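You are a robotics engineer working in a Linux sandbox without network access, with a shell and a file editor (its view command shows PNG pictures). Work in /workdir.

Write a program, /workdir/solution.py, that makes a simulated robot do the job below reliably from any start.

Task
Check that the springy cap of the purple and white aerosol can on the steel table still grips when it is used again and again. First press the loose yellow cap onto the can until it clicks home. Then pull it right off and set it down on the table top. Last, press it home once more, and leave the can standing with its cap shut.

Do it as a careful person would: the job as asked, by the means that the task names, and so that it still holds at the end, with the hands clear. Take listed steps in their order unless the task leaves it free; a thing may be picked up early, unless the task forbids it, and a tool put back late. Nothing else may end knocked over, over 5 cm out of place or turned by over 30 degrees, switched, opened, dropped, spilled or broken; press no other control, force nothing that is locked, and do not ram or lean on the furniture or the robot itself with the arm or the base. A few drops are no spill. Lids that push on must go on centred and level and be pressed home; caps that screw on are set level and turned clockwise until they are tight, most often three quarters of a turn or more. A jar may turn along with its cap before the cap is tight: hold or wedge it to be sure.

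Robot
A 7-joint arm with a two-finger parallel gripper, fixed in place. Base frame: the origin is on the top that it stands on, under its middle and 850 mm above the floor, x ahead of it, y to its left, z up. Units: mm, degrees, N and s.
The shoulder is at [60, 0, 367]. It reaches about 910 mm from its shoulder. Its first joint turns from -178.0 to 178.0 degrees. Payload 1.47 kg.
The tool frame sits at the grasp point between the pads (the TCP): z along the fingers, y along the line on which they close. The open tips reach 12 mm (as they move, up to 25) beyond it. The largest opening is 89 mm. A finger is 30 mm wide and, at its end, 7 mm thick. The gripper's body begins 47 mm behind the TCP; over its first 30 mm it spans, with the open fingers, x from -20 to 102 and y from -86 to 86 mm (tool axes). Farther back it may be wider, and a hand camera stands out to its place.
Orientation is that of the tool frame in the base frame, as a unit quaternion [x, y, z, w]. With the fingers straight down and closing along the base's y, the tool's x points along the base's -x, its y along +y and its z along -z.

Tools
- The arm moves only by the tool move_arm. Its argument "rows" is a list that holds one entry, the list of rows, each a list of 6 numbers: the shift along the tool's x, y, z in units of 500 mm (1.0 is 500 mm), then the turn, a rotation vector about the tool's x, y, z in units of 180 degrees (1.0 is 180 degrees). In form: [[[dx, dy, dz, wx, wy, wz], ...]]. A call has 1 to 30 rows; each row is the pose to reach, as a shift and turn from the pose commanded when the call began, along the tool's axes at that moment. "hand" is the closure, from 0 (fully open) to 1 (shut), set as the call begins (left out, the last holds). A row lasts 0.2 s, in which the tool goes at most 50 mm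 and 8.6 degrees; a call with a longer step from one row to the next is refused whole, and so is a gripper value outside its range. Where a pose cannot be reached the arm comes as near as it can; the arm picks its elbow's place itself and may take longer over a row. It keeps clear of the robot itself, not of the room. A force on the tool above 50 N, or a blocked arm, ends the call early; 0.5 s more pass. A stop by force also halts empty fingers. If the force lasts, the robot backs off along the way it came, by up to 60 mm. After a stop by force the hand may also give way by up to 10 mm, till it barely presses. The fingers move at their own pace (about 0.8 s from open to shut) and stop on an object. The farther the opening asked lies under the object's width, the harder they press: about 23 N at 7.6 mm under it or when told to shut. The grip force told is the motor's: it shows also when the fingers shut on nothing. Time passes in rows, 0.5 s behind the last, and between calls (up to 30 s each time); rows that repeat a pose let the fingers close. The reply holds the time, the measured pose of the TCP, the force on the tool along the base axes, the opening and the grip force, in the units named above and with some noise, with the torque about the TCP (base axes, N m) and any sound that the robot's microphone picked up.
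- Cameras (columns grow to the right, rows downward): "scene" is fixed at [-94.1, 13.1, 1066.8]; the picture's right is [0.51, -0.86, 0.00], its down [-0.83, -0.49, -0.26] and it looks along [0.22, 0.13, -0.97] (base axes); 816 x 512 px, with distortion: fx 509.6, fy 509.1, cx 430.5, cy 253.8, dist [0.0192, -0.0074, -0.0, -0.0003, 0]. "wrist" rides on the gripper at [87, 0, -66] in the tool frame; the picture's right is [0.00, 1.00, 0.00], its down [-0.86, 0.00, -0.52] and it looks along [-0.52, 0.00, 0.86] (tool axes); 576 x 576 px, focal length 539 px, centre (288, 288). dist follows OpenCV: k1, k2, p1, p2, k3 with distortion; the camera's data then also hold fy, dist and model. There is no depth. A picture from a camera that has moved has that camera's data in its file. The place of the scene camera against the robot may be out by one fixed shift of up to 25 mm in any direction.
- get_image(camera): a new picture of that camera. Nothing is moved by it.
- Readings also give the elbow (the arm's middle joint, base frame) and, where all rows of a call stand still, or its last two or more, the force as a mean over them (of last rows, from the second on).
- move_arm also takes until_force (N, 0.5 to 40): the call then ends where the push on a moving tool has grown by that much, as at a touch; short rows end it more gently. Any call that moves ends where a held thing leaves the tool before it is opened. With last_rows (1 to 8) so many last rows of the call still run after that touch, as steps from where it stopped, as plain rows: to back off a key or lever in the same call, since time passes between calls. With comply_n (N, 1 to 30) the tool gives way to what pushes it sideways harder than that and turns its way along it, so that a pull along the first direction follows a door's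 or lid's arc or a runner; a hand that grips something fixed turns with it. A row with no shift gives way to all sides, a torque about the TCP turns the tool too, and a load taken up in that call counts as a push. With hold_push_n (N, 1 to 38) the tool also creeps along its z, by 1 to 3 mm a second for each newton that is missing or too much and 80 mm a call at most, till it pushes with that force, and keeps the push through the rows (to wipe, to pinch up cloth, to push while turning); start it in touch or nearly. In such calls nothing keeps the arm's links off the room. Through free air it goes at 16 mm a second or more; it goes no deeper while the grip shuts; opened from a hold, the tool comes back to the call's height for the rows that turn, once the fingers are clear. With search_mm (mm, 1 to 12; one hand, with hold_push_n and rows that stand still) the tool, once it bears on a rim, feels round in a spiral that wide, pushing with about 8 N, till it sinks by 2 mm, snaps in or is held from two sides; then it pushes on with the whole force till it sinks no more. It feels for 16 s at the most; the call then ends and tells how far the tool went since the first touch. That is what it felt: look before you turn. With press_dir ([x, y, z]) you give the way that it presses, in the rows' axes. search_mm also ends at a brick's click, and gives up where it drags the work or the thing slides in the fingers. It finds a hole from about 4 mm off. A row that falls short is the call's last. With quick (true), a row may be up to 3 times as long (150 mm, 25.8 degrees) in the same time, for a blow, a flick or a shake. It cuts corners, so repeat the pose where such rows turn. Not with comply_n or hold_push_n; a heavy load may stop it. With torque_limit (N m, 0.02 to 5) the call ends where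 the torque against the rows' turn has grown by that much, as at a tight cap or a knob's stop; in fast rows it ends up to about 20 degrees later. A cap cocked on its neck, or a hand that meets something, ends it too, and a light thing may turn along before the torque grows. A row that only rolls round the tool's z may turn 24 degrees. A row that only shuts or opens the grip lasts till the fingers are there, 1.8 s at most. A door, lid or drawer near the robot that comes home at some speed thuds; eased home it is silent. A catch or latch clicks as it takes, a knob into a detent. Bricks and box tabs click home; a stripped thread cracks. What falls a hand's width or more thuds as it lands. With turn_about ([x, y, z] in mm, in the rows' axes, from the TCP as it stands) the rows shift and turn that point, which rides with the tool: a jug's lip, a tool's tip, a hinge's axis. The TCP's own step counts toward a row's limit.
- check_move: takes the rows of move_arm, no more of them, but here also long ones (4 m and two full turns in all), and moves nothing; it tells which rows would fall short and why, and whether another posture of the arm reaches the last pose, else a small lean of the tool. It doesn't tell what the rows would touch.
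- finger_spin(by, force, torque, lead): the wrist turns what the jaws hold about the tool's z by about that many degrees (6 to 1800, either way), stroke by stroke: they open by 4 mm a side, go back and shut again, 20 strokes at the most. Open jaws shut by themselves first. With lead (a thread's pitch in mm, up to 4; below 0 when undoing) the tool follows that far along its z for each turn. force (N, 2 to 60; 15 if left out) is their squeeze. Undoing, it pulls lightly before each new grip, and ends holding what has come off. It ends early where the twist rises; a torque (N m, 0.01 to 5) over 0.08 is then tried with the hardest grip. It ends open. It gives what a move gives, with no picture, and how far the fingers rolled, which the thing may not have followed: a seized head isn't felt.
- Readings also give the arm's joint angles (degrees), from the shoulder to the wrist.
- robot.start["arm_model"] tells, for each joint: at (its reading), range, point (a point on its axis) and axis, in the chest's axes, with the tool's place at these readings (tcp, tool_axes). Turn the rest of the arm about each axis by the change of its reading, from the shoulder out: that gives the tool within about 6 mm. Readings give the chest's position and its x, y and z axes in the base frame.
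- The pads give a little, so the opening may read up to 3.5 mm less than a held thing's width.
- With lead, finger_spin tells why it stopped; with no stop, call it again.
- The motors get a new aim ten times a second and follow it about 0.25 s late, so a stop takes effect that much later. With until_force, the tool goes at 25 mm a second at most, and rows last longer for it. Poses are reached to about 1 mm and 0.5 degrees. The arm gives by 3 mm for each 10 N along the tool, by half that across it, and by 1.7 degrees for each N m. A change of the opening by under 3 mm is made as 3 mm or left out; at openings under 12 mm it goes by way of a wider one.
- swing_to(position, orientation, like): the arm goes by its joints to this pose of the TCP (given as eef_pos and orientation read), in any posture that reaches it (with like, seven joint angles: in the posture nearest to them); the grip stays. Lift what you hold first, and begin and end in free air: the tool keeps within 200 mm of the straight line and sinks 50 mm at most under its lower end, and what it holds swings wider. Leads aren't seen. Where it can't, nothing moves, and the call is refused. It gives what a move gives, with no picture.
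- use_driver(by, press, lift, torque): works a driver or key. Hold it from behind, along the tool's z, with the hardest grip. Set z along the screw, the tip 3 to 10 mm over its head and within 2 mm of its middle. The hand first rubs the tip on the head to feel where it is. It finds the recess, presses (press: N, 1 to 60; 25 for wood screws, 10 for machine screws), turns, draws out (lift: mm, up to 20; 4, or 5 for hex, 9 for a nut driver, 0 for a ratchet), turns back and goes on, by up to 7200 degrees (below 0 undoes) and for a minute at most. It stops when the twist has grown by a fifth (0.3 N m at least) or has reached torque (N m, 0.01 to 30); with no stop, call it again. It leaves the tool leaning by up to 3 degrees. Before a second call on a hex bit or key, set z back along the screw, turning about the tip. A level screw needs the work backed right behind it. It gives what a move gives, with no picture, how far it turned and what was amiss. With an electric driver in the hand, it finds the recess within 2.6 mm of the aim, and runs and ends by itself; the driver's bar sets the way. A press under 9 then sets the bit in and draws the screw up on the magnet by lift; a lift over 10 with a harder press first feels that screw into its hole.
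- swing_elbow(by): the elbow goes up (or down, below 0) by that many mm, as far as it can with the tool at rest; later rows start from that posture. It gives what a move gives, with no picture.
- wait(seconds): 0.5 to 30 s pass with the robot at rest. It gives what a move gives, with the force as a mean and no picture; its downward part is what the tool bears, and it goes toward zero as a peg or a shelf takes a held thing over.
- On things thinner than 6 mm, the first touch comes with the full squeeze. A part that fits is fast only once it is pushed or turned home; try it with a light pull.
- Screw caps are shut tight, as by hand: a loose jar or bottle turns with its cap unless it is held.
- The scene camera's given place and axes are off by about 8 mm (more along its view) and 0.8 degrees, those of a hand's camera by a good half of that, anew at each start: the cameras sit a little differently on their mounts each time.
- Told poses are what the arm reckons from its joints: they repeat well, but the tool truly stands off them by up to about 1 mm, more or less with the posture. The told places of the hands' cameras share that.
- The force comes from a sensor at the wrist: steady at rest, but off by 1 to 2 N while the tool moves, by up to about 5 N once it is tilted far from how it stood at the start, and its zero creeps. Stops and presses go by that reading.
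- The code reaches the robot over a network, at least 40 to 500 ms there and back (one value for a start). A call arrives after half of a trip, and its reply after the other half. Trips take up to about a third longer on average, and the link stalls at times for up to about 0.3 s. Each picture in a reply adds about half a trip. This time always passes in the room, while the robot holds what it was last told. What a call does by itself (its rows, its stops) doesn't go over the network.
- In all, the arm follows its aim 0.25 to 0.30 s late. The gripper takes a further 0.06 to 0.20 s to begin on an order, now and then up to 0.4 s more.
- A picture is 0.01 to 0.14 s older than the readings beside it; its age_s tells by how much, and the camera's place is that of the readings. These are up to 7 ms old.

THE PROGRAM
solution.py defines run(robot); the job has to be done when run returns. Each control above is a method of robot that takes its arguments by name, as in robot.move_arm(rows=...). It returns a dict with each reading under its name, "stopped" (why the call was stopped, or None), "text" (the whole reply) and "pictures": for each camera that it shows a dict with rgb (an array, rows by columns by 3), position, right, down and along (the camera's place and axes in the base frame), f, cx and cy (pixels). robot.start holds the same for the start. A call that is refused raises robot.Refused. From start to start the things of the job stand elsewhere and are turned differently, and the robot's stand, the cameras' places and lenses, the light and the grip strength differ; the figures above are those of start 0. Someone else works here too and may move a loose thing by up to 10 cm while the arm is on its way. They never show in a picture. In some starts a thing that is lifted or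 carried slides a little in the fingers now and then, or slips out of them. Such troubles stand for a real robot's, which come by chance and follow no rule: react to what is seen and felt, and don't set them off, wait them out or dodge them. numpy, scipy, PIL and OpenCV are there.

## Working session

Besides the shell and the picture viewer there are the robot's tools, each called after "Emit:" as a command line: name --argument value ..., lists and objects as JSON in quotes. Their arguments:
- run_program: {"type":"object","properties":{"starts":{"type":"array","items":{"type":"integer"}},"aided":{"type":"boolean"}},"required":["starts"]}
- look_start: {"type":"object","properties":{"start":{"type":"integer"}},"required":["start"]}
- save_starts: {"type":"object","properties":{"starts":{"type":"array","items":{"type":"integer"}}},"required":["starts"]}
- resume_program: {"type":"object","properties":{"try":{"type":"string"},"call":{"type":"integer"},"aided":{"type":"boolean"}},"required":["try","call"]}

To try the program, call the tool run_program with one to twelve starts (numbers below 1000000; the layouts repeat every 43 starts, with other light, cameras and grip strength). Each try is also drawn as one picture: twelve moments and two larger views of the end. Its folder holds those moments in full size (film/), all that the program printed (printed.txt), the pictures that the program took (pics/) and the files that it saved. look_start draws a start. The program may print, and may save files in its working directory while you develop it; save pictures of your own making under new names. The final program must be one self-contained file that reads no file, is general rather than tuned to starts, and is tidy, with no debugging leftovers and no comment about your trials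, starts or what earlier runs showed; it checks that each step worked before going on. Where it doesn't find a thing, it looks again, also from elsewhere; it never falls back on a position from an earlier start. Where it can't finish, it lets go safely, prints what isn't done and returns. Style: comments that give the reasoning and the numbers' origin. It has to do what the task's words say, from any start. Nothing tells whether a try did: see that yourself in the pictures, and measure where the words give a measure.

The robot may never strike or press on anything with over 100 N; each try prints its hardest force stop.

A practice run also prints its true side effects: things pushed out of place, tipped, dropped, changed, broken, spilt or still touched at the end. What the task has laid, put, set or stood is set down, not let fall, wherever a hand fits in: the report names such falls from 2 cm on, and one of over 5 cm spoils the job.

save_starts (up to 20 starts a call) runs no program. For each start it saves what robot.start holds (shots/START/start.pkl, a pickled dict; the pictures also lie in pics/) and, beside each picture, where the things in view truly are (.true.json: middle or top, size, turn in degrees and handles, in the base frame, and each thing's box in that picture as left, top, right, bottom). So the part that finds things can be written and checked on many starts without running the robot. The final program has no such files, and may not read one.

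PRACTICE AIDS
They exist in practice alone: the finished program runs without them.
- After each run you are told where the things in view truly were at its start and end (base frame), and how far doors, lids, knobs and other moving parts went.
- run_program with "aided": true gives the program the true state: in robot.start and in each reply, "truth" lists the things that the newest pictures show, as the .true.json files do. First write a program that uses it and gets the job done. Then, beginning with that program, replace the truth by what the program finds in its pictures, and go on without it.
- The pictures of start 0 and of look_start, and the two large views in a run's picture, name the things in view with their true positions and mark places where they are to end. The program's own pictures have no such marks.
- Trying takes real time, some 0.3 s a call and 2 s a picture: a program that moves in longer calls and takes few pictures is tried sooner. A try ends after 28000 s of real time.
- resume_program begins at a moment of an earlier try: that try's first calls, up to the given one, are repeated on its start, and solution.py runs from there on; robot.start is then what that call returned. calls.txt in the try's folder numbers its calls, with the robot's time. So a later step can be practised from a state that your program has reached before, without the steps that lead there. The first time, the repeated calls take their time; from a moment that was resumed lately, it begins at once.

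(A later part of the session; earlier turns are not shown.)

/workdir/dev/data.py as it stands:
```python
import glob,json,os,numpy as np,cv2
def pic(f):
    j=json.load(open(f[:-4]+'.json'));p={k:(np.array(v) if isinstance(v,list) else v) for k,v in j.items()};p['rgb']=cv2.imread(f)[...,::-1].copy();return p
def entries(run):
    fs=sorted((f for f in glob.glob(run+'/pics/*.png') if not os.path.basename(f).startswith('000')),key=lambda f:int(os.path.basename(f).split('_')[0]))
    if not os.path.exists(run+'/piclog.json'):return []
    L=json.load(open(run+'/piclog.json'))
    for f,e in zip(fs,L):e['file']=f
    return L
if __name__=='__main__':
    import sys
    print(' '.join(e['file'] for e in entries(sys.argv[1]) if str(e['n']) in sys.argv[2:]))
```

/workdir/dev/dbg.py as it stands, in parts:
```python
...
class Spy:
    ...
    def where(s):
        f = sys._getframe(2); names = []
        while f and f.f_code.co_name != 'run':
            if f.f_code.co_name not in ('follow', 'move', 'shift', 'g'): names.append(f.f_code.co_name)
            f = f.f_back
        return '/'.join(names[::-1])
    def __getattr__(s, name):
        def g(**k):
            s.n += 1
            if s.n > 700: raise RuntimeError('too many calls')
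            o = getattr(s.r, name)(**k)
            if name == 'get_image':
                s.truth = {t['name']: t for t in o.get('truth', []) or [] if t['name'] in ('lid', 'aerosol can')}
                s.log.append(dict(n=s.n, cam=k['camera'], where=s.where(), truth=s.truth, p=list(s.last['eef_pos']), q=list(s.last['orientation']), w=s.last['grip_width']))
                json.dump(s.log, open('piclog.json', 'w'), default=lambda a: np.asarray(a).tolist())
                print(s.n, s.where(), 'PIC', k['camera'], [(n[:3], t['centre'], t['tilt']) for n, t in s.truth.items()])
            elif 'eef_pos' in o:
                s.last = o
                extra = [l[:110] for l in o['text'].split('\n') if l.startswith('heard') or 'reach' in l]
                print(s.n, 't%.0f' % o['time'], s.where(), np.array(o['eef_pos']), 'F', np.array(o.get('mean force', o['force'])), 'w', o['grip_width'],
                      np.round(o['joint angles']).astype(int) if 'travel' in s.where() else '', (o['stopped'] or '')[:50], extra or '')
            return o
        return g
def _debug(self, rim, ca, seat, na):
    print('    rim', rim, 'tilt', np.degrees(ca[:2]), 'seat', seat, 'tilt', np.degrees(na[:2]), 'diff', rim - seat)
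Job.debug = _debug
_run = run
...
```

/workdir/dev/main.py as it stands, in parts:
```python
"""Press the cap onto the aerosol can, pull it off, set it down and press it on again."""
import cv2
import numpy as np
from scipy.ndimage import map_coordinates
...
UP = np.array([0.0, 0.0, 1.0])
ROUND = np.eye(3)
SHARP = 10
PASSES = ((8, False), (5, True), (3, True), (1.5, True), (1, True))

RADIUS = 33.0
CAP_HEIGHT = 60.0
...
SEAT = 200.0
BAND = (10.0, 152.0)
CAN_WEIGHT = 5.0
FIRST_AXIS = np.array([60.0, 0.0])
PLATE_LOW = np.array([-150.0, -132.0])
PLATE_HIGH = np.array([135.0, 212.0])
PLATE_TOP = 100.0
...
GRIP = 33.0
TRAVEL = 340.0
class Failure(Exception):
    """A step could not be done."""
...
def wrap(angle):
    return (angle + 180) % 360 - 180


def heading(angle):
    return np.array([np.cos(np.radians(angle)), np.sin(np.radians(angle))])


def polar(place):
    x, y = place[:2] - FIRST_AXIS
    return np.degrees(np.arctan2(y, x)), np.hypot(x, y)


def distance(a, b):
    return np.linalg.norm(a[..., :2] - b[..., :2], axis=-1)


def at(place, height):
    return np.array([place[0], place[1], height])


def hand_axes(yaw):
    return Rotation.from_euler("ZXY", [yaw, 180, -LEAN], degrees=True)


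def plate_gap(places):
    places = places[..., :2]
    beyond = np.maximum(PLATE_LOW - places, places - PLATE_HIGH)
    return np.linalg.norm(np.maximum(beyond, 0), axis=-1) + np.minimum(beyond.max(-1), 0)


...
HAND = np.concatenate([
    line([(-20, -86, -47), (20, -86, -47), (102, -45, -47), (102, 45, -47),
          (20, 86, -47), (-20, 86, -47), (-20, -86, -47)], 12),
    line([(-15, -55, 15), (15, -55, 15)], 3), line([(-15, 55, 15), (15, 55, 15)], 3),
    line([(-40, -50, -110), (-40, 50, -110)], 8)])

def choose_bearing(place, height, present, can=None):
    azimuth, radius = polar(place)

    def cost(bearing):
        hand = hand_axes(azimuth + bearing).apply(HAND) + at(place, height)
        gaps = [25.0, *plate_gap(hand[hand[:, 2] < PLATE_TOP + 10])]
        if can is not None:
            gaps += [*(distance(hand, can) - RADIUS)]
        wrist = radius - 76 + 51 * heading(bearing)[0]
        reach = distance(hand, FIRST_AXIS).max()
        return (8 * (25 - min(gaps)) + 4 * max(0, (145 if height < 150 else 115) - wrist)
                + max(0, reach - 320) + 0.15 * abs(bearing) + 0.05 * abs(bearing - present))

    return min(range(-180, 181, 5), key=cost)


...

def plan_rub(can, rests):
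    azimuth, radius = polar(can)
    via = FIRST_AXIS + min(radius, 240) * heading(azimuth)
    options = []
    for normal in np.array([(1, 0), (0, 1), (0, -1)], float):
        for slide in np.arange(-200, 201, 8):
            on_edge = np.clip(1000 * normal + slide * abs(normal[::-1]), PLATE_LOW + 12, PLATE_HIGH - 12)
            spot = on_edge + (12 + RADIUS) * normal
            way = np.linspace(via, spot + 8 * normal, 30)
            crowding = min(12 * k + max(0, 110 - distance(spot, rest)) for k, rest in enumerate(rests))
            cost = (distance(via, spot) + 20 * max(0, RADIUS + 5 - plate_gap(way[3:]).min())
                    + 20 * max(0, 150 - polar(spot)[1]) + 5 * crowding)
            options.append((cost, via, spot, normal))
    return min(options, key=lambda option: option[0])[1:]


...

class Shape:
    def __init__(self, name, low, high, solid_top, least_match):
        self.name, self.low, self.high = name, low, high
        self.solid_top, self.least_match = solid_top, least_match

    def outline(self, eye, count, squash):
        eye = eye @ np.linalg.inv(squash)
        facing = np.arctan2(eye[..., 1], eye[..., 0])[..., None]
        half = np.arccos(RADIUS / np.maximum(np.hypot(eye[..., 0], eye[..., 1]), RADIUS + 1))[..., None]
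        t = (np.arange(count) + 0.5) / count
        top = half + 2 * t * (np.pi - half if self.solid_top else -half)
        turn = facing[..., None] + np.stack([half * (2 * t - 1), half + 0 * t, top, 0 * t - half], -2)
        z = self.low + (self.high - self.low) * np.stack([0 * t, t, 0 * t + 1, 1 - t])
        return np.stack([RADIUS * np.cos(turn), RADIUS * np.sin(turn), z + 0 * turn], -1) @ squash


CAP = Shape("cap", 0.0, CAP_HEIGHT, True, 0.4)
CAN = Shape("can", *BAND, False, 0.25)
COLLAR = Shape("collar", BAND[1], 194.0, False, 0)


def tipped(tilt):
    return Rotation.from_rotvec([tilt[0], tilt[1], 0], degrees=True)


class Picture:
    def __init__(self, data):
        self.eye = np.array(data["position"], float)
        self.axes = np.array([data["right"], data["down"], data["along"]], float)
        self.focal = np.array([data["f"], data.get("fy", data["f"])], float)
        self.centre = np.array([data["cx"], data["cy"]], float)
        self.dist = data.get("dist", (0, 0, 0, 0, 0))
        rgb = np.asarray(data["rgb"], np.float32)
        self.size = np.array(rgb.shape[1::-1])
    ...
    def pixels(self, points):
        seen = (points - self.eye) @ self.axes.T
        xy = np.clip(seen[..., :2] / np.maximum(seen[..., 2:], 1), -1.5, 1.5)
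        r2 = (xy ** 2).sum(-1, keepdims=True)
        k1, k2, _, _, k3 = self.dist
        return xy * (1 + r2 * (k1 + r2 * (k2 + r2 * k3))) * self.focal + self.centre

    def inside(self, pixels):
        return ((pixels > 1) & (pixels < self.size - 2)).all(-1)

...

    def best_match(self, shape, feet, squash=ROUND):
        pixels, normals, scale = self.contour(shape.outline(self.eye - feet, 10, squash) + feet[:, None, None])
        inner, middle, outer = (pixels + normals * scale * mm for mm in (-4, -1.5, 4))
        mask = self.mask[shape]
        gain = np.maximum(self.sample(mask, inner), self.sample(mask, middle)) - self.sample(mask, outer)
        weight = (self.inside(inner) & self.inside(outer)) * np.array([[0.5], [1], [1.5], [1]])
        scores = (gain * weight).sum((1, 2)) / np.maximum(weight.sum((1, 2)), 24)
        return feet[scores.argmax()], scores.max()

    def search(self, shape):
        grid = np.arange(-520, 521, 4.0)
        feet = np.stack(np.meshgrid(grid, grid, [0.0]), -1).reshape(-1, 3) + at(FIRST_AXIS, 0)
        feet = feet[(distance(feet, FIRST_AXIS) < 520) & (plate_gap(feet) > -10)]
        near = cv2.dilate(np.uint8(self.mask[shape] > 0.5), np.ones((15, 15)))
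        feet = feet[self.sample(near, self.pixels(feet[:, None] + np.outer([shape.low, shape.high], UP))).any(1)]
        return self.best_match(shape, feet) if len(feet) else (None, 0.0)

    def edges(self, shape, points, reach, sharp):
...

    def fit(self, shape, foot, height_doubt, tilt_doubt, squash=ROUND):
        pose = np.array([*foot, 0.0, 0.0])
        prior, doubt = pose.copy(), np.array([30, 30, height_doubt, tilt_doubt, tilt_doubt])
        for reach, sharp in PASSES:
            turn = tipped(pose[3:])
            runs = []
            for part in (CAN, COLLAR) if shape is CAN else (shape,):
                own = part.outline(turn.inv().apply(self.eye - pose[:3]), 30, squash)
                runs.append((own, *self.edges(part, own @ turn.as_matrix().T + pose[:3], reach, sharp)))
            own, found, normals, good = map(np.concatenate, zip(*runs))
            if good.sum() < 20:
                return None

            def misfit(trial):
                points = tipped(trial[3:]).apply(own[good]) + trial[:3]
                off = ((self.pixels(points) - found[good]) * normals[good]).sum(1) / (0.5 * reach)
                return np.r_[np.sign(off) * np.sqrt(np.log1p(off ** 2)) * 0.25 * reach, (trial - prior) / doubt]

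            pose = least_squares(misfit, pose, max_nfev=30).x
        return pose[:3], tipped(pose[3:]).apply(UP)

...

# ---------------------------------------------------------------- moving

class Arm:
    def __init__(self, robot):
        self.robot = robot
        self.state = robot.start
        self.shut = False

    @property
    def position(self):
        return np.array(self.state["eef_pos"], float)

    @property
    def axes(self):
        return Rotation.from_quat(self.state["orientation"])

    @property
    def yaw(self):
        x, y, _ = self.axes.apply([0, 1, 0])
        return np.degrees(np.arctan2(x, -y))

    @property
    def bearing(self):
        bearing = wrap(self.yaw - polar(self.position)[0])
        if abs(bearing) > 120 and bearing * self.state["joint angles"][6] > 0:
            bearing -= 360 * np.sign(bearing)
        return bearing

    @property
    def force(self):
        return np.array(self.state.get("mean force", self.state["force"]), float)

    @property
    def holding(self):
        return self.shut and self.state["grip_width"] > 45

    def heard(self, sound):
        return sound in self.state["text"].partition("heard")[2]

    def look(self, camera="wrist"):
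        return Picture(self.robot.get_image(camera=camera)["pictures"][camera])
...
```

View /workdir/dev/m.jpg

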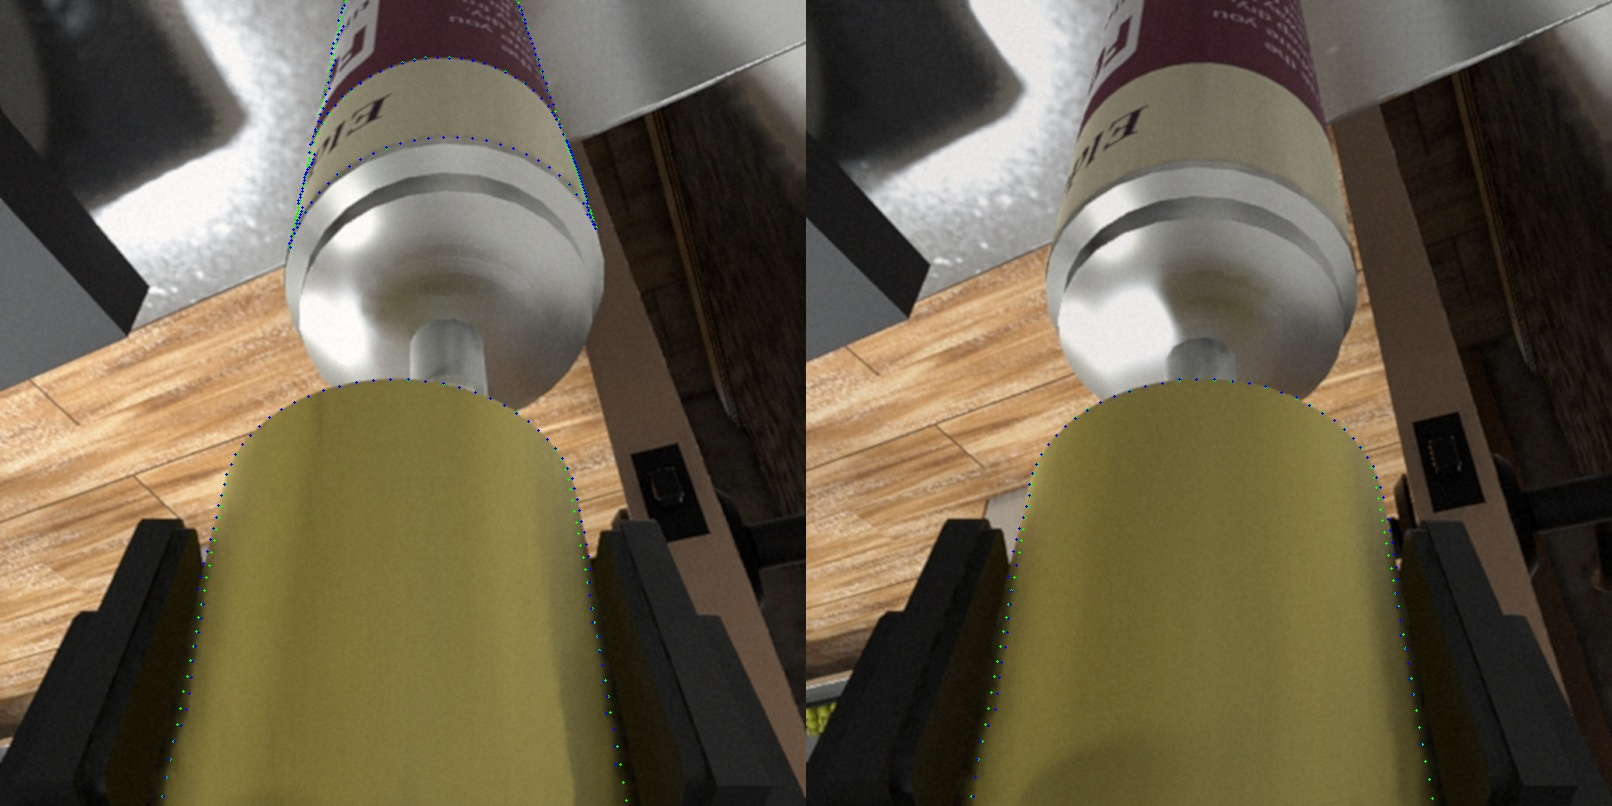

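```bash
cd /workdir/dev; cp main.py main_v1.py; python - <<'EOF'
s=open('main.py').read()
head=s[:s.index('# ---------------------------------------------------------------- moving')]
head=head.replace('''import cv2
''','''from collections import namedtuple

import cv2
''')
head=head.replace('''PLATE_LOW = np.array([-150.0, -132.0])
PLATE_HIGH = np.array([135.0, 212.0])''','''PLATE_LOW = np.array([-150.0, -129.0])
PLATE_HIGH = np.array([137.0, 212.0])''')
a=head.index('def choose_bearing');b=head.index('def plan_rub')
head=head[:a]+'''def rank_bearings(place, height, present, can=None):
    azimuth, radius = polar(place)

    def cost(bearing):
        hand = hand_axes(azimuth + bearing).apply(HAND) + at(place, height)
        gaps = [25.0, *plate_gap(hand[hand[:, 2] < PLATE_TOP + 10])]
        if can is not None:
            gaps += [*(distance(hand, can) - RADIUS)]
        wrist = radius - 76 + 51 * heading(bearing)[0]
        reach = distance(hand, FIRST_AXIS).max()
        return (8 * (25 - min(gaps)) + 3 * max(0, (170 if height < 150 else 125) - wrist)
                + max(0, reach - 320) + 0.15 * abs(bearing) + 0.05 * abs(bearing - present))

    costs = {bearing: cost(bearing) for bearing in range(-180, 181, 5)}
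    ranked = []
    for bearing in sorted(costs, key=costs.get):
        if costs[bearing] < min(costs.values()) + 80 and all(abs(bearing - other) >= 20 for other in ranked):
            ranked.append(bearing)
    return ranked


def pose_at(azimuth, radius, height, bearing):
    return at(FIRST_AXIS + radius * heading(azimuth), height), hand_axes(azimuth + bearing)


def ring_pose(azimuth, bearing):
    return pose_at(azimuth, 215 - 35 * heading(bearing)[0], TRAVEL, bearing)


'''+head[b:]
a=head.index('class Shape');b=head.index('class Picture')
head=head[:a]+'''class Shape:
    def __init__(self, name, radius, low, high, solid, least_match):
        self.name, self.radius, self.low, self.high = name, radius, low, high
        self.solid, self.least_match = solid, least_match

    def outline(self, eye, count, frame):
        eye = eye @ np.linalg.inv(frame)
        facing = np.arctan2(eye[..., 1], eye[..., 0])[..., None]
        half = np.arccos(self.radius / np.maximum(np.hypot(eye[..., 0], eye[..., 1]), self.radius + 1))[..., None]
        t = (np.arange(count) + 0.5) / count
        bottom = 2 * t * (half - np.pi * (self.solid & (eye[..., 2:] < self.low))) - half
        top = 2 * t * (np.pi * (self.solid & (eye[..., 2:] > self.high)) - half) + half
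        turn = facing[..., None] + np.stack([bottom, half + 0 * t, top, 0 * t - half], -2)
        z = self.low + (self.high - self.low) * np.stack([0 * t, t, 0 * t + 1, 1 - t])
        return np.stack([self.radius * np.cos(turn), self.radius * np.sin(turn), z + 0 * turn], -1) @ frame


CAP = Shape("cap", 32.7, 0.0, CAP_HEIGHT, True, 0.3)
CAN = Shape("can", RADIUS, *BAND, False, 0.15)
COLLAR = Shape("collar", RADIUS, BAND[1], 194.0, False, 0)

Fit = namedtuple("Fit", "foot axis support")


'''+head[b:]
head=head.replace('squash=ROUND','frame=ROUND').replace('10, squash)','10, frame)')
a=head.index('    def fit(self')
head=head[:a]+'''    def fit(self, shape, foot, height_doubt, tilt_doubt, frame=ROUND):
        pose = np.array([*foot, 0.0, 0.0, 0.0])
        prior, doubt = pose.copy(), np.array([30, 30, height_doubt, *[tilt_doubt] * 3])
        for reach, sharp in PASSES:
            turn = Rotation.from_rotvec(pose[3:], degrees=True)
            runs = []
            for part in (CAN, COLLAR) if shape is CAN else (shape,):
                own = part.outline(turn.inv().apply(self.eye - pose[:3]), 30, frame)
                runs.append((own, *self.edges(part, own @ turn.as_matrix().T + pose[:3], reach, sharp)))
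            own, found, normals, good = map(np.concatenate, zip(*runs))
            if good.sum() < 20:
                return None

            def misses(trial):
                points = Rotation.from_rotvec(trial[3:], degrees=True).apply(own[good]) + trial[:3]
                return ((self.pixels(points) - found[good]) * normals[good]).sum(1)

            def misfit(trial):
                off = misses(trial) / (0.5 * reach)
                return np.r_[np.sign(off) * np.sqrt(np.log1p(off ** 2)) * 0.25 * reach, (trial - prior) / doubt]

            pose = least_squares(misfit, pose, max_nfev=30).x
        support = (abs(misses(pose)) < 1).sum() / max(self.inside(found).sum(), 60)
        return Fit(pose[:3], Rotation.from_rotvec(pose[3:], degrees=True).apply(frame[2]), support)

    def standing(self, shape, guess=None):
        foot, score = self.search(shape)
        feet = [foot] * int(score > shape.least_match) + ([] if guess is None else [at(guess, 0)])
        fits = [fit for fit in (self.fit(shape, foot, 4, 0.5) for foot in feet) if fit and abs(fit.foot[2]) < 22]
        best = max(fits, key=lambda fit: fit.support, default=None)
        return best if best and best.support > SUPPORT[shape.name] else None

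    def cap_near(self, rim, spread, frame=ROUND):
        steps = [np.arange(-half, half + 1, 3.0) for half in spread]
        foot, score = self.best_match(CAP, rim + np.stack(np.meshgrid(*steps), -1).reshape(-1, 3), frame)
        fit = self.fit(CAP, foot, 20, 4, frame) if score > CAP.least_match else None
        return fit if fit and fit.support > SUPPORT["held"] else None


'''
head=head.replace('SHARP = 10\n','SHARP = 10\nSUPPORT = {"can": 0.0, "cap": 0.0, "held": 0.0}\n')
body='''# ---------------------------------------------------------------- moving

class Arm:
    def __init__(self, robot):
        self.robot = robot
        self.state = robot.start
        self.shut = False
        self.sounds = ""

    @property
    def position(self):
        return np.array(self.state["eef_pos"], float)

    @property
    def axes(self):
        return Rotation.from_quat(self.state["orientation"])

    @property
    def yaw(self):
        x, y, _ = self.axes.apply([0, 1, 0])
        return np.degrees(np.arctan2(x, -y))

    @property
    def bearing(self):
        bearing = wrap(self.yaw - polar(self.position)[0])
        if abs(bearing) > 120 and bearing * self.state["joint angles"][6] > 0:
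            bearing -= 360 * np.sign(bearing)
        return bearing

    @property
    def faces_right(self):
        return self.state["joint angles"][0] < -44

    @property
    def force(self):
        return np.array(self.state.get("mean force", self.state["force"]), float)

    @property
    def holding(self):
        return self.shut and self.state["grip_width"] > 45

    def listen(self, reply):
        self.sounds += reply.get("text", "").partition("heard")[2].partition("\\n")[0]
        return reply

    def look(self, camera="wrist"):
        return Picture(self.listen(self.robot.get_image(camera=camera))["pictures"][camera])

    def grip(self, shut):
        self.shut = shut
        self.state = self.listen(self.robot.move_arm(rows=[[[0] * 6] * 5], hand=float(shut)))

    def rows(self, poses):
        back = self.axes.inv()
        return [[np.r_[back.apply(place - self.position) / 500, (back * axes).as_rotvec() / np.pi].tolist()
                 for place, axes in poses]]

    def miss(self, pose):
        return np.linalg.norm(pose[0] - self.position) + 2 * np.degrees((pose[1].inv() * self.axes).magnitude())

    def follow(self, poses, step=40.0, settle=0, **options):
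        path, (start, begin) = [], (self.position, self.axes)
        for end, finish in poses:
            turn = (begin.inv() * finish).as_rotvec(degrees=True)
            count = int(max(np.linalg.norm(end - start) / step, np.linalg.norm(turn) / 7.5)) + 1
            path += [(start + t * (end - start), begin * Rotation.from_rotvec(t * turn, degrees=True))
                     for t in np.arange(1, count + 1) / count]
            start, begin = end, finish
        swings = 0
        while path:
            part, path = path[:24], path[24:]
            rows = self.rows(part + part[-1:] * (0 if path else settle))
            self.state = self.listen(self.robot.move_arm(rows=rows, **options))
            stopped = self.state["stopped"] or ""
            if "robot's body" in stopped and swings < 4:
                swings += 1
                self.state = self.listen(self.robot.swing_elbow(by=-15))
                path = part[np.argmin([self.miss(pose) for pose in part]):] + path
            elif stopped or self.miss(part[-1]) > 12:
                return False
        return True

    def move(self, position, axes=None, **options):
        return self.follow([(position, self.axes if axes is None else axes)], **options)

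    def rise(self, height=TRAVEL):
        if self.position[2] < height - 5:
            self.move(at(self.position, height))

    def reaches(self, poses):
        return "fall short" not in self.robot.check_move(rows=self.rows(poses))["text"]

    def way(self, place, bearing):
        start, end = polar(self.position)[0], polar(place)[0]
        poses = []
        if distance(self.position, place) > 60 or abs(bearing - self.bearing) > 20:
            corners = np.array([(start, self.bearing), (start, np.clip(self.bearing, -90, 90)),
                                (end, np.clip(bearing, -90, 90)), (end, bearing)])
            poses.append(ring_pose(*corners[0]))
            for a, b in zip(corners, corners[1:]):
                count = int(np.ceil(max(abs(b[0] - a[0]), abs(sum(b - a)), abs(b[1] - a[1]) / 2) / 21))
                poses += [ring_pose(*corner) for corner in np.linspace(a, b, count + 1)[1:]]
        return poses + [(at(place, TRAVEL), hand_axes(end + bearing))]

    def pass_mast(self):
        right = self.faces_right
        start = np.clip(polar(self.position)[0], *((-110, -60) if right else (-30, 20)))
        end = -15 if right else -80
        climb = [(135, 460), (125, 695)]
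        if self.follow(self.way(ring_pose(start, 0)[0], 0) + [pose_at(start, *point, 0) for point in climb]):
            place, axes = pose_at(end, *climb[-1], 0)
            self.state = self.listen(self.robot.swing_to(
                position=place.tolist(), orientation=axes.as_quat().tolist(), like=[end, -26, 0, 70, 0, 84, 0]))
            self.follow([pose_at(end, *climb[0], 0), ring_pose(end, 0)])

    def go_over(self, place, height, bearings):
        self.rise()
        azimuth = polar(place)[0]
        wrong_side = azimuth > (-45 if height < TRAVEL else 0) if self.faces_right else azimuth < -88
        for change in (wrong_side, True):
            if change:
                self.pass_mast()
            for bearing in bearings:
                way = self.way(place, bearing)
                down = [(at(place, z), way[-1][1]) for z in np.linspace(TRAVEL, height, 4)[1:]]
                if self.reaches(way + down) and self.follow(way):
                    return True
        return False


# ---------------------------------------------------------------- the job

class Job:
    def __init__(self, robot):
        self.arm = Arm(robot)
        self.place = {CAP: None, CAN: None}
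        self.rests = []
        self.empty_force = 0.0
        self.route = []

    # -- finding

    def note(self, picture):
        seen = set()
        for shape in (CAN,) if self.arm.holding else (CAN, CAP):
            found = picture.standing(shape)
            self.debug(shape.name, found)
            if found:
                self.place[shape] = found.foot[:2]
                seen.add(shape)
        return seen

    def find(self, shape):
        arm, tried = self.arm, []
        last = polar(arm.position if self.place[shape] is None else self.place[shape])[0]
        sweep = sorted(range(-120, 111, 23), key=lambda aim: abs(aim - last))
        if self.place[shape] is not None:
            sweep.insert(0, last)
        while sweep and len(tried) < 16:
            hint, score = arm.look("scene").search(shape)
            fresh = score > 0.1 and all(abs(polar(hint)[0] - aim) > 6 for aim in tried)
            aim = polar(hint)[0] if fresh else sweep.pop(0)
            tried.append(aim)
            side = -1 if aim > 60 or (arm.faces_right and -90 < aim < -45) else 1
            view = ring_pose(aim + side * (22 if arm.holding else 38), 90 * side)[0]
            if arm.go_over(view, TRAVEL, [90 * side]) and shape in self.note(arm.look()):
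                return
        raise Failure(f"the {shape.name} cannot be found standing on the table")

    def go_over(self, place, height, bearing=None):
        can = self.place[CAN] if height < SEAT else None
        bearings = rank_bearings(place, height, self.arm.bearing, can)
        if not self.arm.go_over(place, height, bearings if bearing is None else [bearing, *bearings]):
            raise Failure("the arm cannot get there")

    # -- the cap alone

    def pick_cap(self):
        arm = self.arm
        for _ in range(5):
            arm.grip(False)
            aim = self.place[CAP]
            self.go_over(aim, GRIP)
            axes = arm.axes
            arm.move(at(aim, 270), axes)
            if not arm.move(at(aim, 140), axes, until_force=10) or CAP not in self.note(arm.look()):
                self.find(CAN)
                self.find(CAP)
                continue
            if distance(aim, self.place[CAP]) > 25:
                continue
            aim = self.place[CAP]
            arm.move(at(aim, 100), axes)
            if arm.move(at(aim, GRIP), axes, until_force=8):
                arm.grip(True)
                arm.move(at(aim, 80), axes, step=15)
                arm.rise()
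                if arm.holding:
                    self.rests = self.rests or [aim]
                    return
            arm.grip(False)
            self.find(CAP)
        raise Failure("the cap could not be picked up")

    def held_cap(self, picture):
        width, across = self.arm.state["grip_width"], self.arm.axes.apply([0, 1, 0])
        frame = ROUND + (width / (2 * RADIUS) - 1) * np.outer(across, across) * (width < 63)
        held = self.arm.holding and picture.cap_near(self.arm.position - (GRIP + 12) * UP, (15, 15, 30), frame)
        self.debug("held", held)
        return held

    def free_rest(self):
        clear = [rest for rest in self.rests if distance(rest, self.place[CAN]) > 100]
        return clear[0] if clear else max(self.rests, key=lambda rest: distance(rest, self.place[CAN]))

    def set_down_cap(self):
        arm = self.arm
        rest = self.place[CAP] = self.free_rest()
        self.go_over(rest, GRIP)
        held = self.held_cap(arm.look())
        below = arm.position[2] - held.foot[2] if held else GRIP
        axes = arm.axes
        if arm.holding and arm.move(at(rest, below + 100), axes, step=20):
            arm.move(at(rest, below - 15), axes, step=5, until_force=5)
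        placed = arm.holding
        if placed and arm.position[2] > below + 20:
            raise Failure("the cap meets something above the table")
        arm.grip(False)
        arm.move(at(arm.position, max(140, arm.position[2])), step=20)
        if CAP not in self.note(arm.look()):
            self.find(CAP)
        return placed

    # -- pressing

    def line_up(self):
        arm = self.arm
        held = self.held_cap(arm.look())
        if not held:
            return None
        arm.move(arm.position + (SEAT + 55 - held.foot[2]) * UP, step=25)
        for _ in range(8):
            picture = arm.look()
            held, can = self.held_cap(picture), picture.standing(CAN, self.place[CAN])
            self.debug("can", can)
            if not can or distance(can.foot, arm.position) > 50:
                raise Lost
            if not held:
                return None
            self.place[CAN] = can.foot[:2]
            seat = can.foot + SEAT * can.axis
            gap, off = held.foot[2] - seat[2], distance(held.foot, seat)
            lean = np.cross(held.axis, can.axis)
            self.debug("diff", held.foot - seat)
            if gap > 40 and np.linalg.norm(lean) > np.radians(4):
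                turn = Rotation.from_rotvec(lean)
                wrist = seat + (turn * arm.axes).apply([0, 0, -150])
                if polar(wrist)[1] > max(330, polar(seat)[1] - 20):
                    return None
                arm.move(at(seat, held.foot[2]) + turn.apply(arm.position - held.foot), turn * arm.axes, step=10)
            elif gap < 25 and off < 1.2:
                return at(0.5 * (seat - held.foot), -gap)
            else:
                over = arm.position + at(seat - held.foot, 0) * (1 if gap > 25 or off > 2 else 0.7)
                down = over + (18 - gap) * UP * (off < 12)
                arm.follow([(over, arm.axes), (down, arm.axes)], step=12, settle=1)
        return None

    def debug(self, *a):
        pass

    def press_cap(self, bearing=None):
        arm = self.arm
        for _ in range(8):
            if not arm.holding:
                self.pick_cap()
            self.go_over(self.place[CAN], SEAT + GRIP, bearing)
            try:
                way = self.line_up()
            except Lost:
                self.find(CAN)
                continue
            if way is not None:
                arm.sounds, over = "", arm.position + at(way, 0)
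                arm.follow([(over, arm.axes), (over + (way[2] - 12) * UP, arm.axes)], step=2, until_force=17)
                if "snap" in arm.sounds:
                    self.release()
                    return
            elif arm.holding:
                self.set_down_cap()
            else:
                arm.grip(False)
                self.find(CAP)
        raise Failure("the cap did not click home")

    def release(self):
        arm = self.arm
        arm.grip(False)
        arm.follow([(at(arm.position, SEAT + 70), arm.axes), (at(arm.position, SEAT + 95), hand_axes(arm.yaw))], step=20)

    def shut_can(self):
        picture = self.arm.look()
        can = picture.standing(CAN, self.place[CAN])
        self.debug("can", can)
        if not can:
            return None
        self.place[CAN] = can.foot[:2]
        seat = can.foot + SEAT * can.axis
        cap = picture.cap_near(seat, (6, 6, 12))
        self.debug("seated", cap)
        if cap:
            self.debug("diff", cap.foot - seat)
        return seat if cap and distance(cap.foot, seat) < 5 and -7 < cap.foot[2] - seat[2] < 4 else None

    # -- the can by its cap

    def bears_can(self):
        load = self.empty_force - self.arm.force[2]
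        if abs(load - CAN_WEIGHT) < 1.2:
            self.empty_force -= 0.5 * (load - CAN_WEIGHT)
        return self.arm.holding and load > 0.6 * CAN_WEIGHT

    def grip_can(self):
        arm = self.arm
        for _ in range(3):
            seat = self.shut_can()
            if seat is None or distance(seat, arm.position) > 30:
                bearing = arm.bearing
                if seat is None:
                    self.find(CAN)
                self.go_over(self.place[CAN], SEAT + GRIP, bearing if distance(self.place[CAN], arm.position) < 30 else None)
                arm.move(at(arm.position, SEAT + 95))
                continue
            axes = hand_axes(arm.yaw)
            arm.move(at(seat, SEAT + 90), axes)
            if arm.move(at(seat, SEAT + GRIP), axes, until_force=8, settle=3):
                self.empty_force = arm.force[2]
                arm.grip(True)
                if arm.holding:
                    return
            self.release()
        raise Failure("the capped can could not be gripped")

    def lift(self):
        self.arm.move(self.arm.position + 10 * UP, step=2.2, settle=2)

    def carry(self, route):
        arm = self.arm
        height = arm.position[2]
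        nearest = np.argmin([distance(place, arm.position) + abs(wrap(yaw - arm.yaw)) for place, yaw in route])
        for place, yaw in route[nearest:]:
            if not self.bears_can() or not arm.move(at(place, height), hand_axes(yaw), step=13):
                return False
            self.place[CAN] = arm.position[:2]
        return self.bears_can()

    def stand_can(self, force):
        self.arm.move(self.arm.position - 40 * UP, step=2, until_force=force)

    def rub(self, normal):
        arm, inward = self.arm, -at(normal, 0)
        self.stand_can(4)
        axes, start = hand_axes(arm.yaw), arm.position + 4 * UP
        arm.move(start, axes, step=2.2, settle=3)
        free, depth = arm.force, 3.0
        for _ in range(14):
            low = start + depth * inward
            done = arm.follow([(low, axes), (low + 10 * UP, axes)], step=1.3, settle=2)
            if not done or not self.bears_can():
                return
            push = (free - arm.force) @ inward
            if not arm.follow([(low - 4 * inward + 10 * UP, axes), (low - 4 * inward, axes)], step=6):
                return
            depth += 2 if push < 0.7 else 0.7 if push < 2 else -1.5

    def cap_is_off(self):
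        arm = self.arm
        if "pop" not in arm.sounds:
            self.lift()
        return arm.holding and not self.bears_can()

    def pull_cap(self):
        arm = self.arm
        for _ in range(5):
            self.grip_can()
            if not self.route:
                self.rests.append(arm.position[:2])
                via, spot, normal = plan_rub(arm.position[:2], self.rests)
                self.route = self.plan_route(arm.position[:2], via, spot + 7 * normal)
            arm.sounds = ""
            self.lift()
            if self.carry(self.route):
                self.rub(normal)
            if self.cap_is_off():
                bearing = arm.bearing
                arm.move(at(arm.position, SEAT + 95), step=8)
                if not arm.holding or CAN not in self.note(arm.look()):
                    self.find(CAN)
                return bearing
            if arm.holding:
                arm.move(arm.position + 4 * at(normal, 0))
                self.stand_can(17)
            self.release()
        raise Failure("the cap did not come off")

    def plan_route(self, home, via, end):
        first = self.arm.bearing
        last = rank_bearings(end, SEAT + GRIP, first)[0]
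        lengths = np.cumsum([0, distance(home, via), distance(via, end)]) + [0, 0.01, 0.02]
        count = int(max(lengths[-1] / 25, abs(last - first) / 8)) + 2
        route = []
        for t in np.linspace(0, 1, count):
            place = np.array([np.interp(t * lengths[-1], lengths, part) for part in zip(home, via, end)])
            route.append((place, polar(place)[0] + first + (last - first) * t * t))
        return route

    def return_can(self):
        arm = self.arm
        for _ in range(6):
            if distance(self.place[CAN], self.route[0][0]) < 15:
                return
            self.grip_can()
            arm.sounds = ""
            self.lift()
            if not self.carry(self.route[::-1]) and self.cap_is_off():
                self.press_cap(arm.bearing)
                continue
            if arm.holding:
                self.stand_can(17)
            self.release()
        raise Failure("the can is not back in its place")

    def let_go(self):
        arm = self.arm
        if arm.holding and arm.position[2] > SEAT + 80 and not self.bears_can():
            self.go_over(self.free_rest(), GRIP)
        if arm.holding:
            arm.move(at(arm.position, 10), step=5, until_force=6)
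        arm.grip(False)


class Lost(Exception):
    pass


def run(robot):
    job = Job(robot)
    try:
        job.find(CAN)
        if job.place[CAP] is None:
            job.find(CAP)
        job.press_cap()
        bearing = job.pull_cap()
        for _ in range(3):
            if job.set_down_cap():
                break
            job.pick_cap()
        job.press_cap(bearing)
        job.return_can()
        if job.shut_can() is None:
            raise Failure("the cap does not look shut")
        print("Done")
    except (Failure, robot.Refused) as reason:
        print("Not done:", reason)
        try:
            job.let_go()
        except (Failure, robot.Refused) as reason:
            print("Could not let go:", reason)
    job.arm.rise()
'''
open('main.py','w').write(head+body)
d=open('dbg.py').read()
a=d.index('def _debug');b=d.index('Job.debug')
d=d[:a]+'''def _debug(self, tag, f):
    print('    ', tag, *([f.foot, np.degrees(f.axis[:2]), 'sup %.2f' % f.support] if isinstance(f, Fit) else [f]))
'''+d[b:]
d=d.replace("if 'travel' in s.where() else ''","if 'go_over' in s.where() else ''").replace("(o['stopped'] or '')[:50]","(o['stopped'] or '')[:64]")
d=d.replace("            elif 'eef_pos' in o:","""            elif name == 'check_move':
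                if 'short' in o['text']: print(s.n, s.where(), 'CHECK', o['text'][:130])
            elif 'eef_pos' in o:""").replace("s.where(), np.array(o['eef_pos'])","s.where() + ('' if name == 'move_arm' else '/' + name), np.array(o['eef_pos'])")
open('dbg.py','w').write(d)
EOF
sed -i 's/choose_bearing(\([^)]*\))/rank_bearings(\1)[0]/g' t3.py; python t3.py | cut -c1-185 | awk 'NR>1' | head -42
cat > t8.py <<'EOF'
# support statistics of all fits on logged pictures
import sys,glob
from data import *
from main import *
from multiprocessing import Pool
np.set_printoptions(precision=1,suppress=True,linewidth=200)
def one(a):
    run,e=a;P=Picture(pic(e['file']));R=Rotation.from_quat(e['q']);y=R.apply([0,1,0]);w=e['w'];T=e['truth'];out=[]
    for sh,k,h in((CAN,'aerosol can',115),(CAP,'lid',30)):
        if sh is CAP and w<80:continue
        f=P.standing(sh);t=T.get(k);ok=t and t['tilt']<3 and abs(t['centre'][2]-h)<3
        out.append((sh.name,run,e['n'],e['where'].split('/')[-2:][0],bool(ok),f and round(f.support,2),f and t and round(float(distance(f.foot,np.array(t['centre']))),1),f and round(f.foot[2],1)))
    if 45<w<80:
        f=P.cap_near(np.array(e['p'])-45*UP,(15,15,30),ROUND+(w/66-1)*np.outer(y,y)*(w<63));t=T.get('lid')
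        out.append(('held',run,e['n'],e['where'].split('/')[-2:][0],bool(t and t['tilt']<25),f and round(f.support,2),f and t and round(float(distance(f.foot+30*f.axis,np.array(t['centre']))),1),f and t and round(np.degrees(np.arccos(min(1,f.axis[2])))-t['tilt'],1)))
    return out
if __name__=='__main__':
    J=[(run.split('/')[-1],e) for run in sorted(sum((glob.glob('../runs/%s*'%a) for a in sys.argv[1:]),[])) for e in entries(run) if e['cam']=='wrist' and e['truth']]
    R=sum(Pool().map(one,J),[])
    for k in('can','cap','held'):
        good=[r for r in R if r[0]==k and r[4] and r[5] is not None and r[6]<16];bad=[r for r in R if r[0]==k and r[5] is not None and r not in good];miss=[r for r in R if r[0]==k and r[4] and r[5] is None]
        print(k,len(good),'good support pct',np.percentile([r[5] for r in good],[0,2,10,50,90]).round(2).tolist(),'lowest',[r[1:] for r in sorted(good,key=lambda r:r[5])[:5]])
        print('  bad',len(bad),[r[1:] for r in sorted(bad,key=lambda r:-r[5])[:10]]);print('  missed',len(miss),[r[1:4] for r in miss[:12]])
EOF
nproc; time python t8.py 038 039 | sed 's/np.float64//g'
```

```text
 0 cap    0 wall 111 tow  31 pl 38 can  61 rw 244 | can  -90 wall  87 tow  48 | spot [170. 184.] [1. 0.] -65 ang 84 d 31 br 55 edge 124 | rest True    0 wall 111 tow  31 pl 38 can  48 r
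 1 cap   70 wall 131 tow  51 pl 71 can 193 rw 186 | can   70 wall 197 tow 159 | spot [  32. -162.] [ 0. -1.] 0 ang 80 d 64 br 210 edge 72 | rest True   70 wall 131 tow  51 pl 71 can 167
 2 cap    0 wall 107 tow  27 pl 69 can  73 rw 281 | can    0 wall 138 tow  73 | spot [170. 176.] [1. 0.] 0 ang -32 d 1 br 115 edge 118 | rest True    0 wall 107 tow  27 pl 69 can  75 rw
 3 cap    0 wall 103 tow  23 pl 43 can 160 rw 252 | can -180 wall  31 tow  47 | spot [170. 128.] [1. 0.] 0 ang -41 d 250 br 86 edge 134 | rest True    0 wall 103 tow  23 pl 43 can  78 r
 4 cap   70 wall 131 tow  51 pl 71 can 148 rw 186 | can  125 wall 171 tow 115 | spot [ 104. -162.] [ 0. -1.] 0 ang -75 d 76 br 140 edge 123 | rest True   70 wall 131 tow  51 pl 71 can 1
 5 cap  -70 wall 111 tow  31 pl 75 can 111 rw 183 | can    0 wall 161 tow 147 | spot [ 170. -117.] [1. 0.] 0 ang 43 d 56 br 174 edge 47 | rest True  -70 wall 111 tow  31 pl 75 can 119 r
 6 cap    0 wall 111 tow  31 pl 38 can  91 rw 244 | can -180 wall  78 tow  15 | spot [170. 184.] [1. 0.] -65 ang 84 d 105 br 44 edge 123 | rest True    0 wall 111 tow  31 pl 38 can  48 
 7 cap    0 wall 107 tow  27 pl 69 can 113 rw 281 | can    0 wall 145 tow  87 | spot [170. 144.] [1. 0.] 0 ang -37 d 35 br 138 edge 96 | rest True    0 wall 107 tow  27 pl 69 can 106 rw
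 8 cap   70 wall 130 tow  50 pl 65 can  37 rw 224 | can    0 wall 216 tow 136 | spot [  40. -162.] [ 0. -1.] 0 ang 83 d 8 br 181 edge 204 | rest True   70 wall 130 tow  50 pl 65 can  42
 9 cap    0 wall 103 tow  23 pl 43 can 142 rw 252 | can -180 wall 110 tow  85 | spot [170. 104.] [1. 0.] 0 ang -47 d 189 br 123 edge 117 | rest True    0 wall 103 tow  23 pl 43 can 102 
10 cap    0 wall 105 tow  25 pl 99 can  42 rw 258 | can    0 wall 195 tow 115 | spot [  96. -162.] [ 0. -1.] 0 ang -77 d 27 br 162 edge 260 | rest True    0 wall 105 tow  25 pl 99 can  
11 cap   35 wall 129 tow  49 pl 17 can  21 rw 243 | can  150 wall 170 tow  90 | spot [170. 168.] [1. 0.] 0 ang -33 d 59 br 56 edge 162 | rest True    0 wall 103 tow  23 pl 43 can  38 rw
12 cap    0 wall 103 tow  23 pl 41 can 106 rw 172 | can  180 wall  53 tow   2 | spot [ 170. -104.] [1. 0.] 0 ang 47 d 197 br 42 edge 60 | rest True    0 wall 103 tow  23 pl 41 can 125 r
13 cap    0 wall 110 tow  30 pl 99 can 162 rw 195 | can    0 wall 301 tow 242 | spot [ 104. -162.] [ 0. -1.] 0 ang -75 d 32 br 255 edge 102 | rest True    0 wall 110 tow  30 pl 99 can 1
14 cap    0 wall 110 tow  30 pl 99 can 100 rw 195 | can    0 wall 232 tow 172 | spot [ 125. -162.] [ 0. -1.] 0 ang -68 d 48 br 195 edge 102 | rest True    0 wall 110 tow  30 pl 99 can 1
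15 cap    0 wall 102 tow  22 pl 86 can  37 rw 222 | can    0 wall 142 tow  62 | spot [  32. -162.] [ 0. -1.] 0 ang 80 d 31 br 110 edge 146 | rest True    0 wall 102 tow  22 pl 86 can  6
16 cap  -65 wall 117 tow  37 pl 69 can  94 rw 171 | can    0 wall 193 tow 155 | spot [ 170. -117.] [1. 0.] 0 ang 43 d 46 br 180 edge 97 | rest True  -65 wall 117 tow  37 pl 69 can  76 r
17 cap    0 wall 103 tow  23 pl 43 can  96 rw 252 | can -180 wall  97 tow  26 | spot [170. 144.] [1. 0.] 0 ang -37 d 171 br 64 edge 145 | rest True    0 wall 103 tow  23 pl 43 can  62 r
18 cap    0 wall 110 tow  30 pl 99 can 179 rw 195 | can  -70 wall 339 tow 316 | spot [ 104. -162.] [ 0. -1.] 0 ang -75 d 59 br 255 edge 102 | rest True    0 wall 110 tow  30 pl 99 can 1
19 cap    5 wall 105 tow  25 pl 45 can  26 rw 252 | can  145 wall 149 tow  69 | spot [170. 168.] [1. 0.] 0 ang -33 d 64 br 60 edge 162 | rest True    0 wall 103 tow  23 pl 43 can  38 rw
20 cap    0 wall 103 tow  23 pl 43 can 177 rw 252 | can -180 wall  21 tow  61 | spot [170. 120.] [1. 0.] 0 ang -43 d 267 br 96 edge 129 | rest True    0 wall 103 tow  23 pl 43 can  85 r
21 cap   70 wall 126 tow  46 pl 30 can  85 rw 183 | can   65 wall 178 tow 100 | spot [  64. -162.] [ 0. -1.] 0 ang -89 d 60 br 148 edge 195 | rest True   70 wall 126 tow  46 pl 30 can  
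22 cap    0 wall 103 tow  23 pl 41 can  90 rw 172 | can -125 wall 122 tow 118 | spot [ 170. -104.] [1. 0.] 0 ang 47 d 107 br 88 edge 60 | rest True    0 wall 103 tow  23 pl 41 can 124 r
23 cap   70 wall 126 tow  46 pl 29 can 122 rw 183 | can   70 wall 203 tow 135 | spot [  24. -162.] [ 0. -1.] 0 ang 77 d 63 br 177 edge 166 | rest True   70 wall 126 tow  46 pl 29 can 11
24 cap   70 wall 126 tow  46 pl 29 can  87 rw 183 | can    0 wall 225 tow 154 | spot [  56. -162.] [ 0. -1.] 0 ang 89 d 23 br 183 edge 189 | rest True   70 wall 126 tow  46 pl 29 can  7
25 cap  -70 wall 111 tow  31 pl 75 can  60 rw 183 | can    0 wall 128 tow  97 | spot [ 170. -104.] [1. 0.] 0 ang 47 d 86 br 125 edge 60 | rest True  -70 wall 111 tow  31 pl 75 can 108 r
26 cap  -25 wall 108 tow  28 pl 24 can  60 rw 225 | can -180 wall  83 tow   6 | spot [170. 120.] [1. 0.] 0 ang -43 d 197 br 21 edge 179 | rest True  -25 wall 108 tow  28 pl 24 can  26 r
27 cap  -25 wall 108 tow  28 pl 24 can  91 rw 225 | can -180 wall  31 tow   0 | spot [170. 120.] [1. 0.] 0 ang -43 d 250 br 24 edge 179 | rest True  -25 wall 108 tow  28 pl 24 can  26 r
28 cap    0 wall 107 tow  27 pl 69 can 132 rw 281 | can -165 wall 160 tow 118 | spot [170. 136.] [1. 0.] 0 ang -39 d 119 br 125 edge 90 | rest True    0 wall 107 tow  27 pl 69 can 114 r
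29 cap    0 wall 110 tow  30 pl 99 can 123 rw 195 | can    0 wall 255 tow 195 | spot [ 125. -162.] [ 0. -1.] 0 ang -68 d 42 br 215 edge 102 | rest True    0 wall 110 tow  30 pl 99 can 1
30 cap    0 wall 103 tow  23 pl 41 can 136 rw 172 | can -180 wall  66 tow  54 | spot [ 170. -104.] [1. 0.] 0 ang 47 d 170 br 89 edge 60 | rest True    0 wall 103 tow  23 pl 41 can 124 r
31 cap    0 wall 107 tow  27 pl 69 can  64 rw 281 | can -180 wall 113 tow  45 | spot [170. 184.] [1. 0.] -65 ang 84 d 116 br 37 edge 124 | rest True    0 wall 107 tow  27 pl 69 can  67 
32 cap  -70 wall 122 tow  42 pl 42 can  58 rw 186 | can    0 wall 184 tow 136 | spot [  96. -162.] [ 0. -1.] 0 ang -77 d 24 br 163 edge 118 | rest True  -70 wall 122 tow  42 pl 42 can  
33 cap    0 wall 103 tow  23 pl 43 can 108 rw 252 | can -180 wall  94 tow  34 | spot [170. 136.] [1. 0.] 0 ang -39 d 181 br 76 edge 139 | rest True    0 wall 103 tow  23 pl 43 can  70 r
34 cap   70 wall 131 tow  51 pl 71 can  87 rw 186 | can    0 wall 169 tow  99 | spot [ 125. -162.] [ 0. -1.] 0 ang -68 d 10 br 143 edge 137 | rest True   70 wall 131 tow  51 pl 71 can  
35 cap  -70 wall 111 tow  31 pl 81 can 123 rw 202 | can    0 wall 198 tow 178 | spot [  80. -162.] [ 0. -1.] 0 ang -83 d 27 br 203 edge 56 | rest True  -70 wall 111 tow  31 pl 81 can 11
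36 cap    0 wall 110 tow  30 pl 99 can 140 rw 195 | can -120 wall 319 tow 247 | spot [ 125. -162.] [ 0. -1.] 0 ang -68 d 65 br 224 edge 102 | rest True    0 wall 110 tow  30 pl 99 can 1
37 cap   65 wall 130 tow  50 pl 57 can  56 rw 171 | can    0 wall 148 tow  68 | spot [ 170. -104.] [1. 0.] 0 ang 47 d 85 br 117 edge 110 | rest True  -65 wall 117 tow  37 pl 69 can  66 
38 cap   70 wall 126 tow  46 pl 30 can 125 rw 183 | can   60 wall 221 tow 147 | spot [  24. -162.] [ 0. -1.] 0 ang 77 d 51 br 189 edge 166 | rest True   70 wall 126 tow  46 pl 30 can 11
40 cap    0 wall 103 tow  23 pl 41 can 102 rw 172 | can -180 wall  71 tow  14 | spot [ 170. -104.] [1. 0.] 0 ang 47 d 175 br 54 edge 60 | rest True    0 wall 103 tow  23 pl 41 can 124 r
41 cap -180 wall 184 tow 104 pl 38 can  29 rw 167 | can    0 wall 194 tow 118 | spot [   8. -162.] [ 0. -1.] 0 ang 72 d 27 br 167 edge 122 | rest True -180 wall 184 tow 104 pl 38 can  3
42 cap   10 wall 102 tow  22 pl 64 can  28 rw 170 | can    0 wall  93 tow  39 | spot [ 125. -162.] [ 0. -1.] 0 ang -68 d 37 br 71 edge 136 | rest True    0 wall 102 tow  22 pl 56 can  2
2
can 183 good support pct [0.27, 0.49, 0.62, 0.7, 0.8] lowest [('039_start22', 21, 'line_up', True, (0.27), 5.3, (-5.0)), ('039_start10', 8, 'pick_cap', True, (0.44), 2.4, (0.3)), ('039_start2', 48, 'set_down_cap', True, (0.45), 5.4, (-2.8)), ('038_start1', 161, 'shut_can', True, (0.49), 4.9, (1.7)), ('039_start2', 54, 'pick_cap', True, (0.49), 5.5, (-2.6))]
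  bad 9 [('039_start3', 122, 'line_up', False, (0.52), 12.3, (2.8)), ('038_start1', 62, 'look', False, (0.4), 9.9, (2.0)), ('038_start0', 64, 'find', True, (0.29), 16.5, (-3.6)), ('039_start2', 5, 'find', True, (0.25), 24.1, (-1.1)), ('039_start2', 7, 'find', True, (0.24), 24.7, (-0.4)), ('039_start27', 80, 'set_down_cap', False, (0.24), 73.5, (0.7)), ('039_start27', 85, 'set_down_cap', False, (0.24), 74.7, (0.8)), ('039_start3', 112, 'line_up', True, (0.24), 38.7, (-0.1)), ('039_start27', 77, 'look', False, (0.12), 33.1, (0.6))]
  missed 32 [('038_start0', 9, 'pick_cap'), ('038_start0', 26, 'line_up'), ('038_start0', 101, 'set_down_cap'), ('038_start0', 107, 'pick_cap'), ('038_start0', 114, 'line_up'), ('038_start0', 136, 'line_up'), ('038_start0', 160, 'line_up'), ('038_start0', 172, 'line_up'), ('038_start0', 201, 'set_down_cap'), ('038_start1', 3, 'find'), ('038_start1', 5, 'find'), ('038_start1', 12, 'pick_cap')]
cap 38 good support pct [0.31, 0.35, 0.41, 0.68, 0.76] lowest [('039_start10', 143, 'set_down_cap', True, (0.31), 5.7, (-1.8)), ('039_start3', 143, 'find', True, (0.37), 12.6, (-0.6)), ('039_start10', 149, 'pick_cap', True, (0.38), 6.2, (-2.6)), ('039_start22', 10, 'pick_cap', True, (0.38), 6.0, (5.9)), ('039_start22', 76, 'pick_cap', True, (0.42), 6.4, (5.9))]
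  bad 26 [('038_start1', 7, 'find', False, (0.65), None, (-0.5)), ('039_start35', 53, 'find', False, (0.62), None, (0.0)), ('039_start35', 23, 'find', False, (0.6), None, (0.1)), ('039_start35', 43, 'find', False, (0.6), None, (0.0)), ('039_start35', 13, 'find', False, (0.58), None, (0.2)), ('039_start35', 33, 'find', False, (0.58), None, (0.1)), ('038_start0', 64, 'find', False, (0.32), 349.6, (-0.1)), ('039_start10', 170, 'find', False, (0.31), 357.3, (-0.1)), ('039_start2', 71, 'shut_can', False, (0.31), 99.1, (-0.3)), ('039_start22', 35, 'shut_can', False, (0.3), 252.3, (-0.1))]
  missed 4 [('039_start2', 9, 'find'), ('039_start22', 3, 'find'), ('039_start3', 3, 'find'), ('039_start3', 139, 'pick_cap')]
held 140 good support pct [0.41, 0.49, 0.68, 0.98, 1.0] lowest [('039_start22', 31, 'line_up', True, (0.41), 5.0, (2.1)), ('038_start1', 84, 'line_up', True, (0.48), 2.7, (4.8)), ('039_start22', 64, 'set_down_cap', True, (0.49), 5.4, (3.2)), ('039_start22', 85, 'line_up', True, (0.49), 6.1, (2.3)), ('038_start1', 86, 'line_up', True, (0.5), 3.1, (4.9))]
  bad 8 [('039_start3', 112, 'line_up', False, (0.29), 14.3, (-89.3)), ('039_start3', 116, 'find', False, (0.24), 9.4, (-89.6)), ('039_start3', 110, 'line_up', False, (0.22), 17.6, (-92.7)), ('039_start3', 120, 'line_up', False, (0.13), 17.6, (-106.4)), ('039_start3', 128, 'find', False, (0.13), 4.7, (-111.5)), ('039_start3', 122, 'line_up', False, (0.12), 13.3, (-108.1)), ('039_start3', 118, 'line_up', False, (0.1), 31.4, (-108.7)), ('039_start3', 130, 'line_up', False, (0.08), 13.5, (-112.8))]
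  missed 0 []
real	0m23.266s
user	0m44.142s
sys	0m0.770s
```

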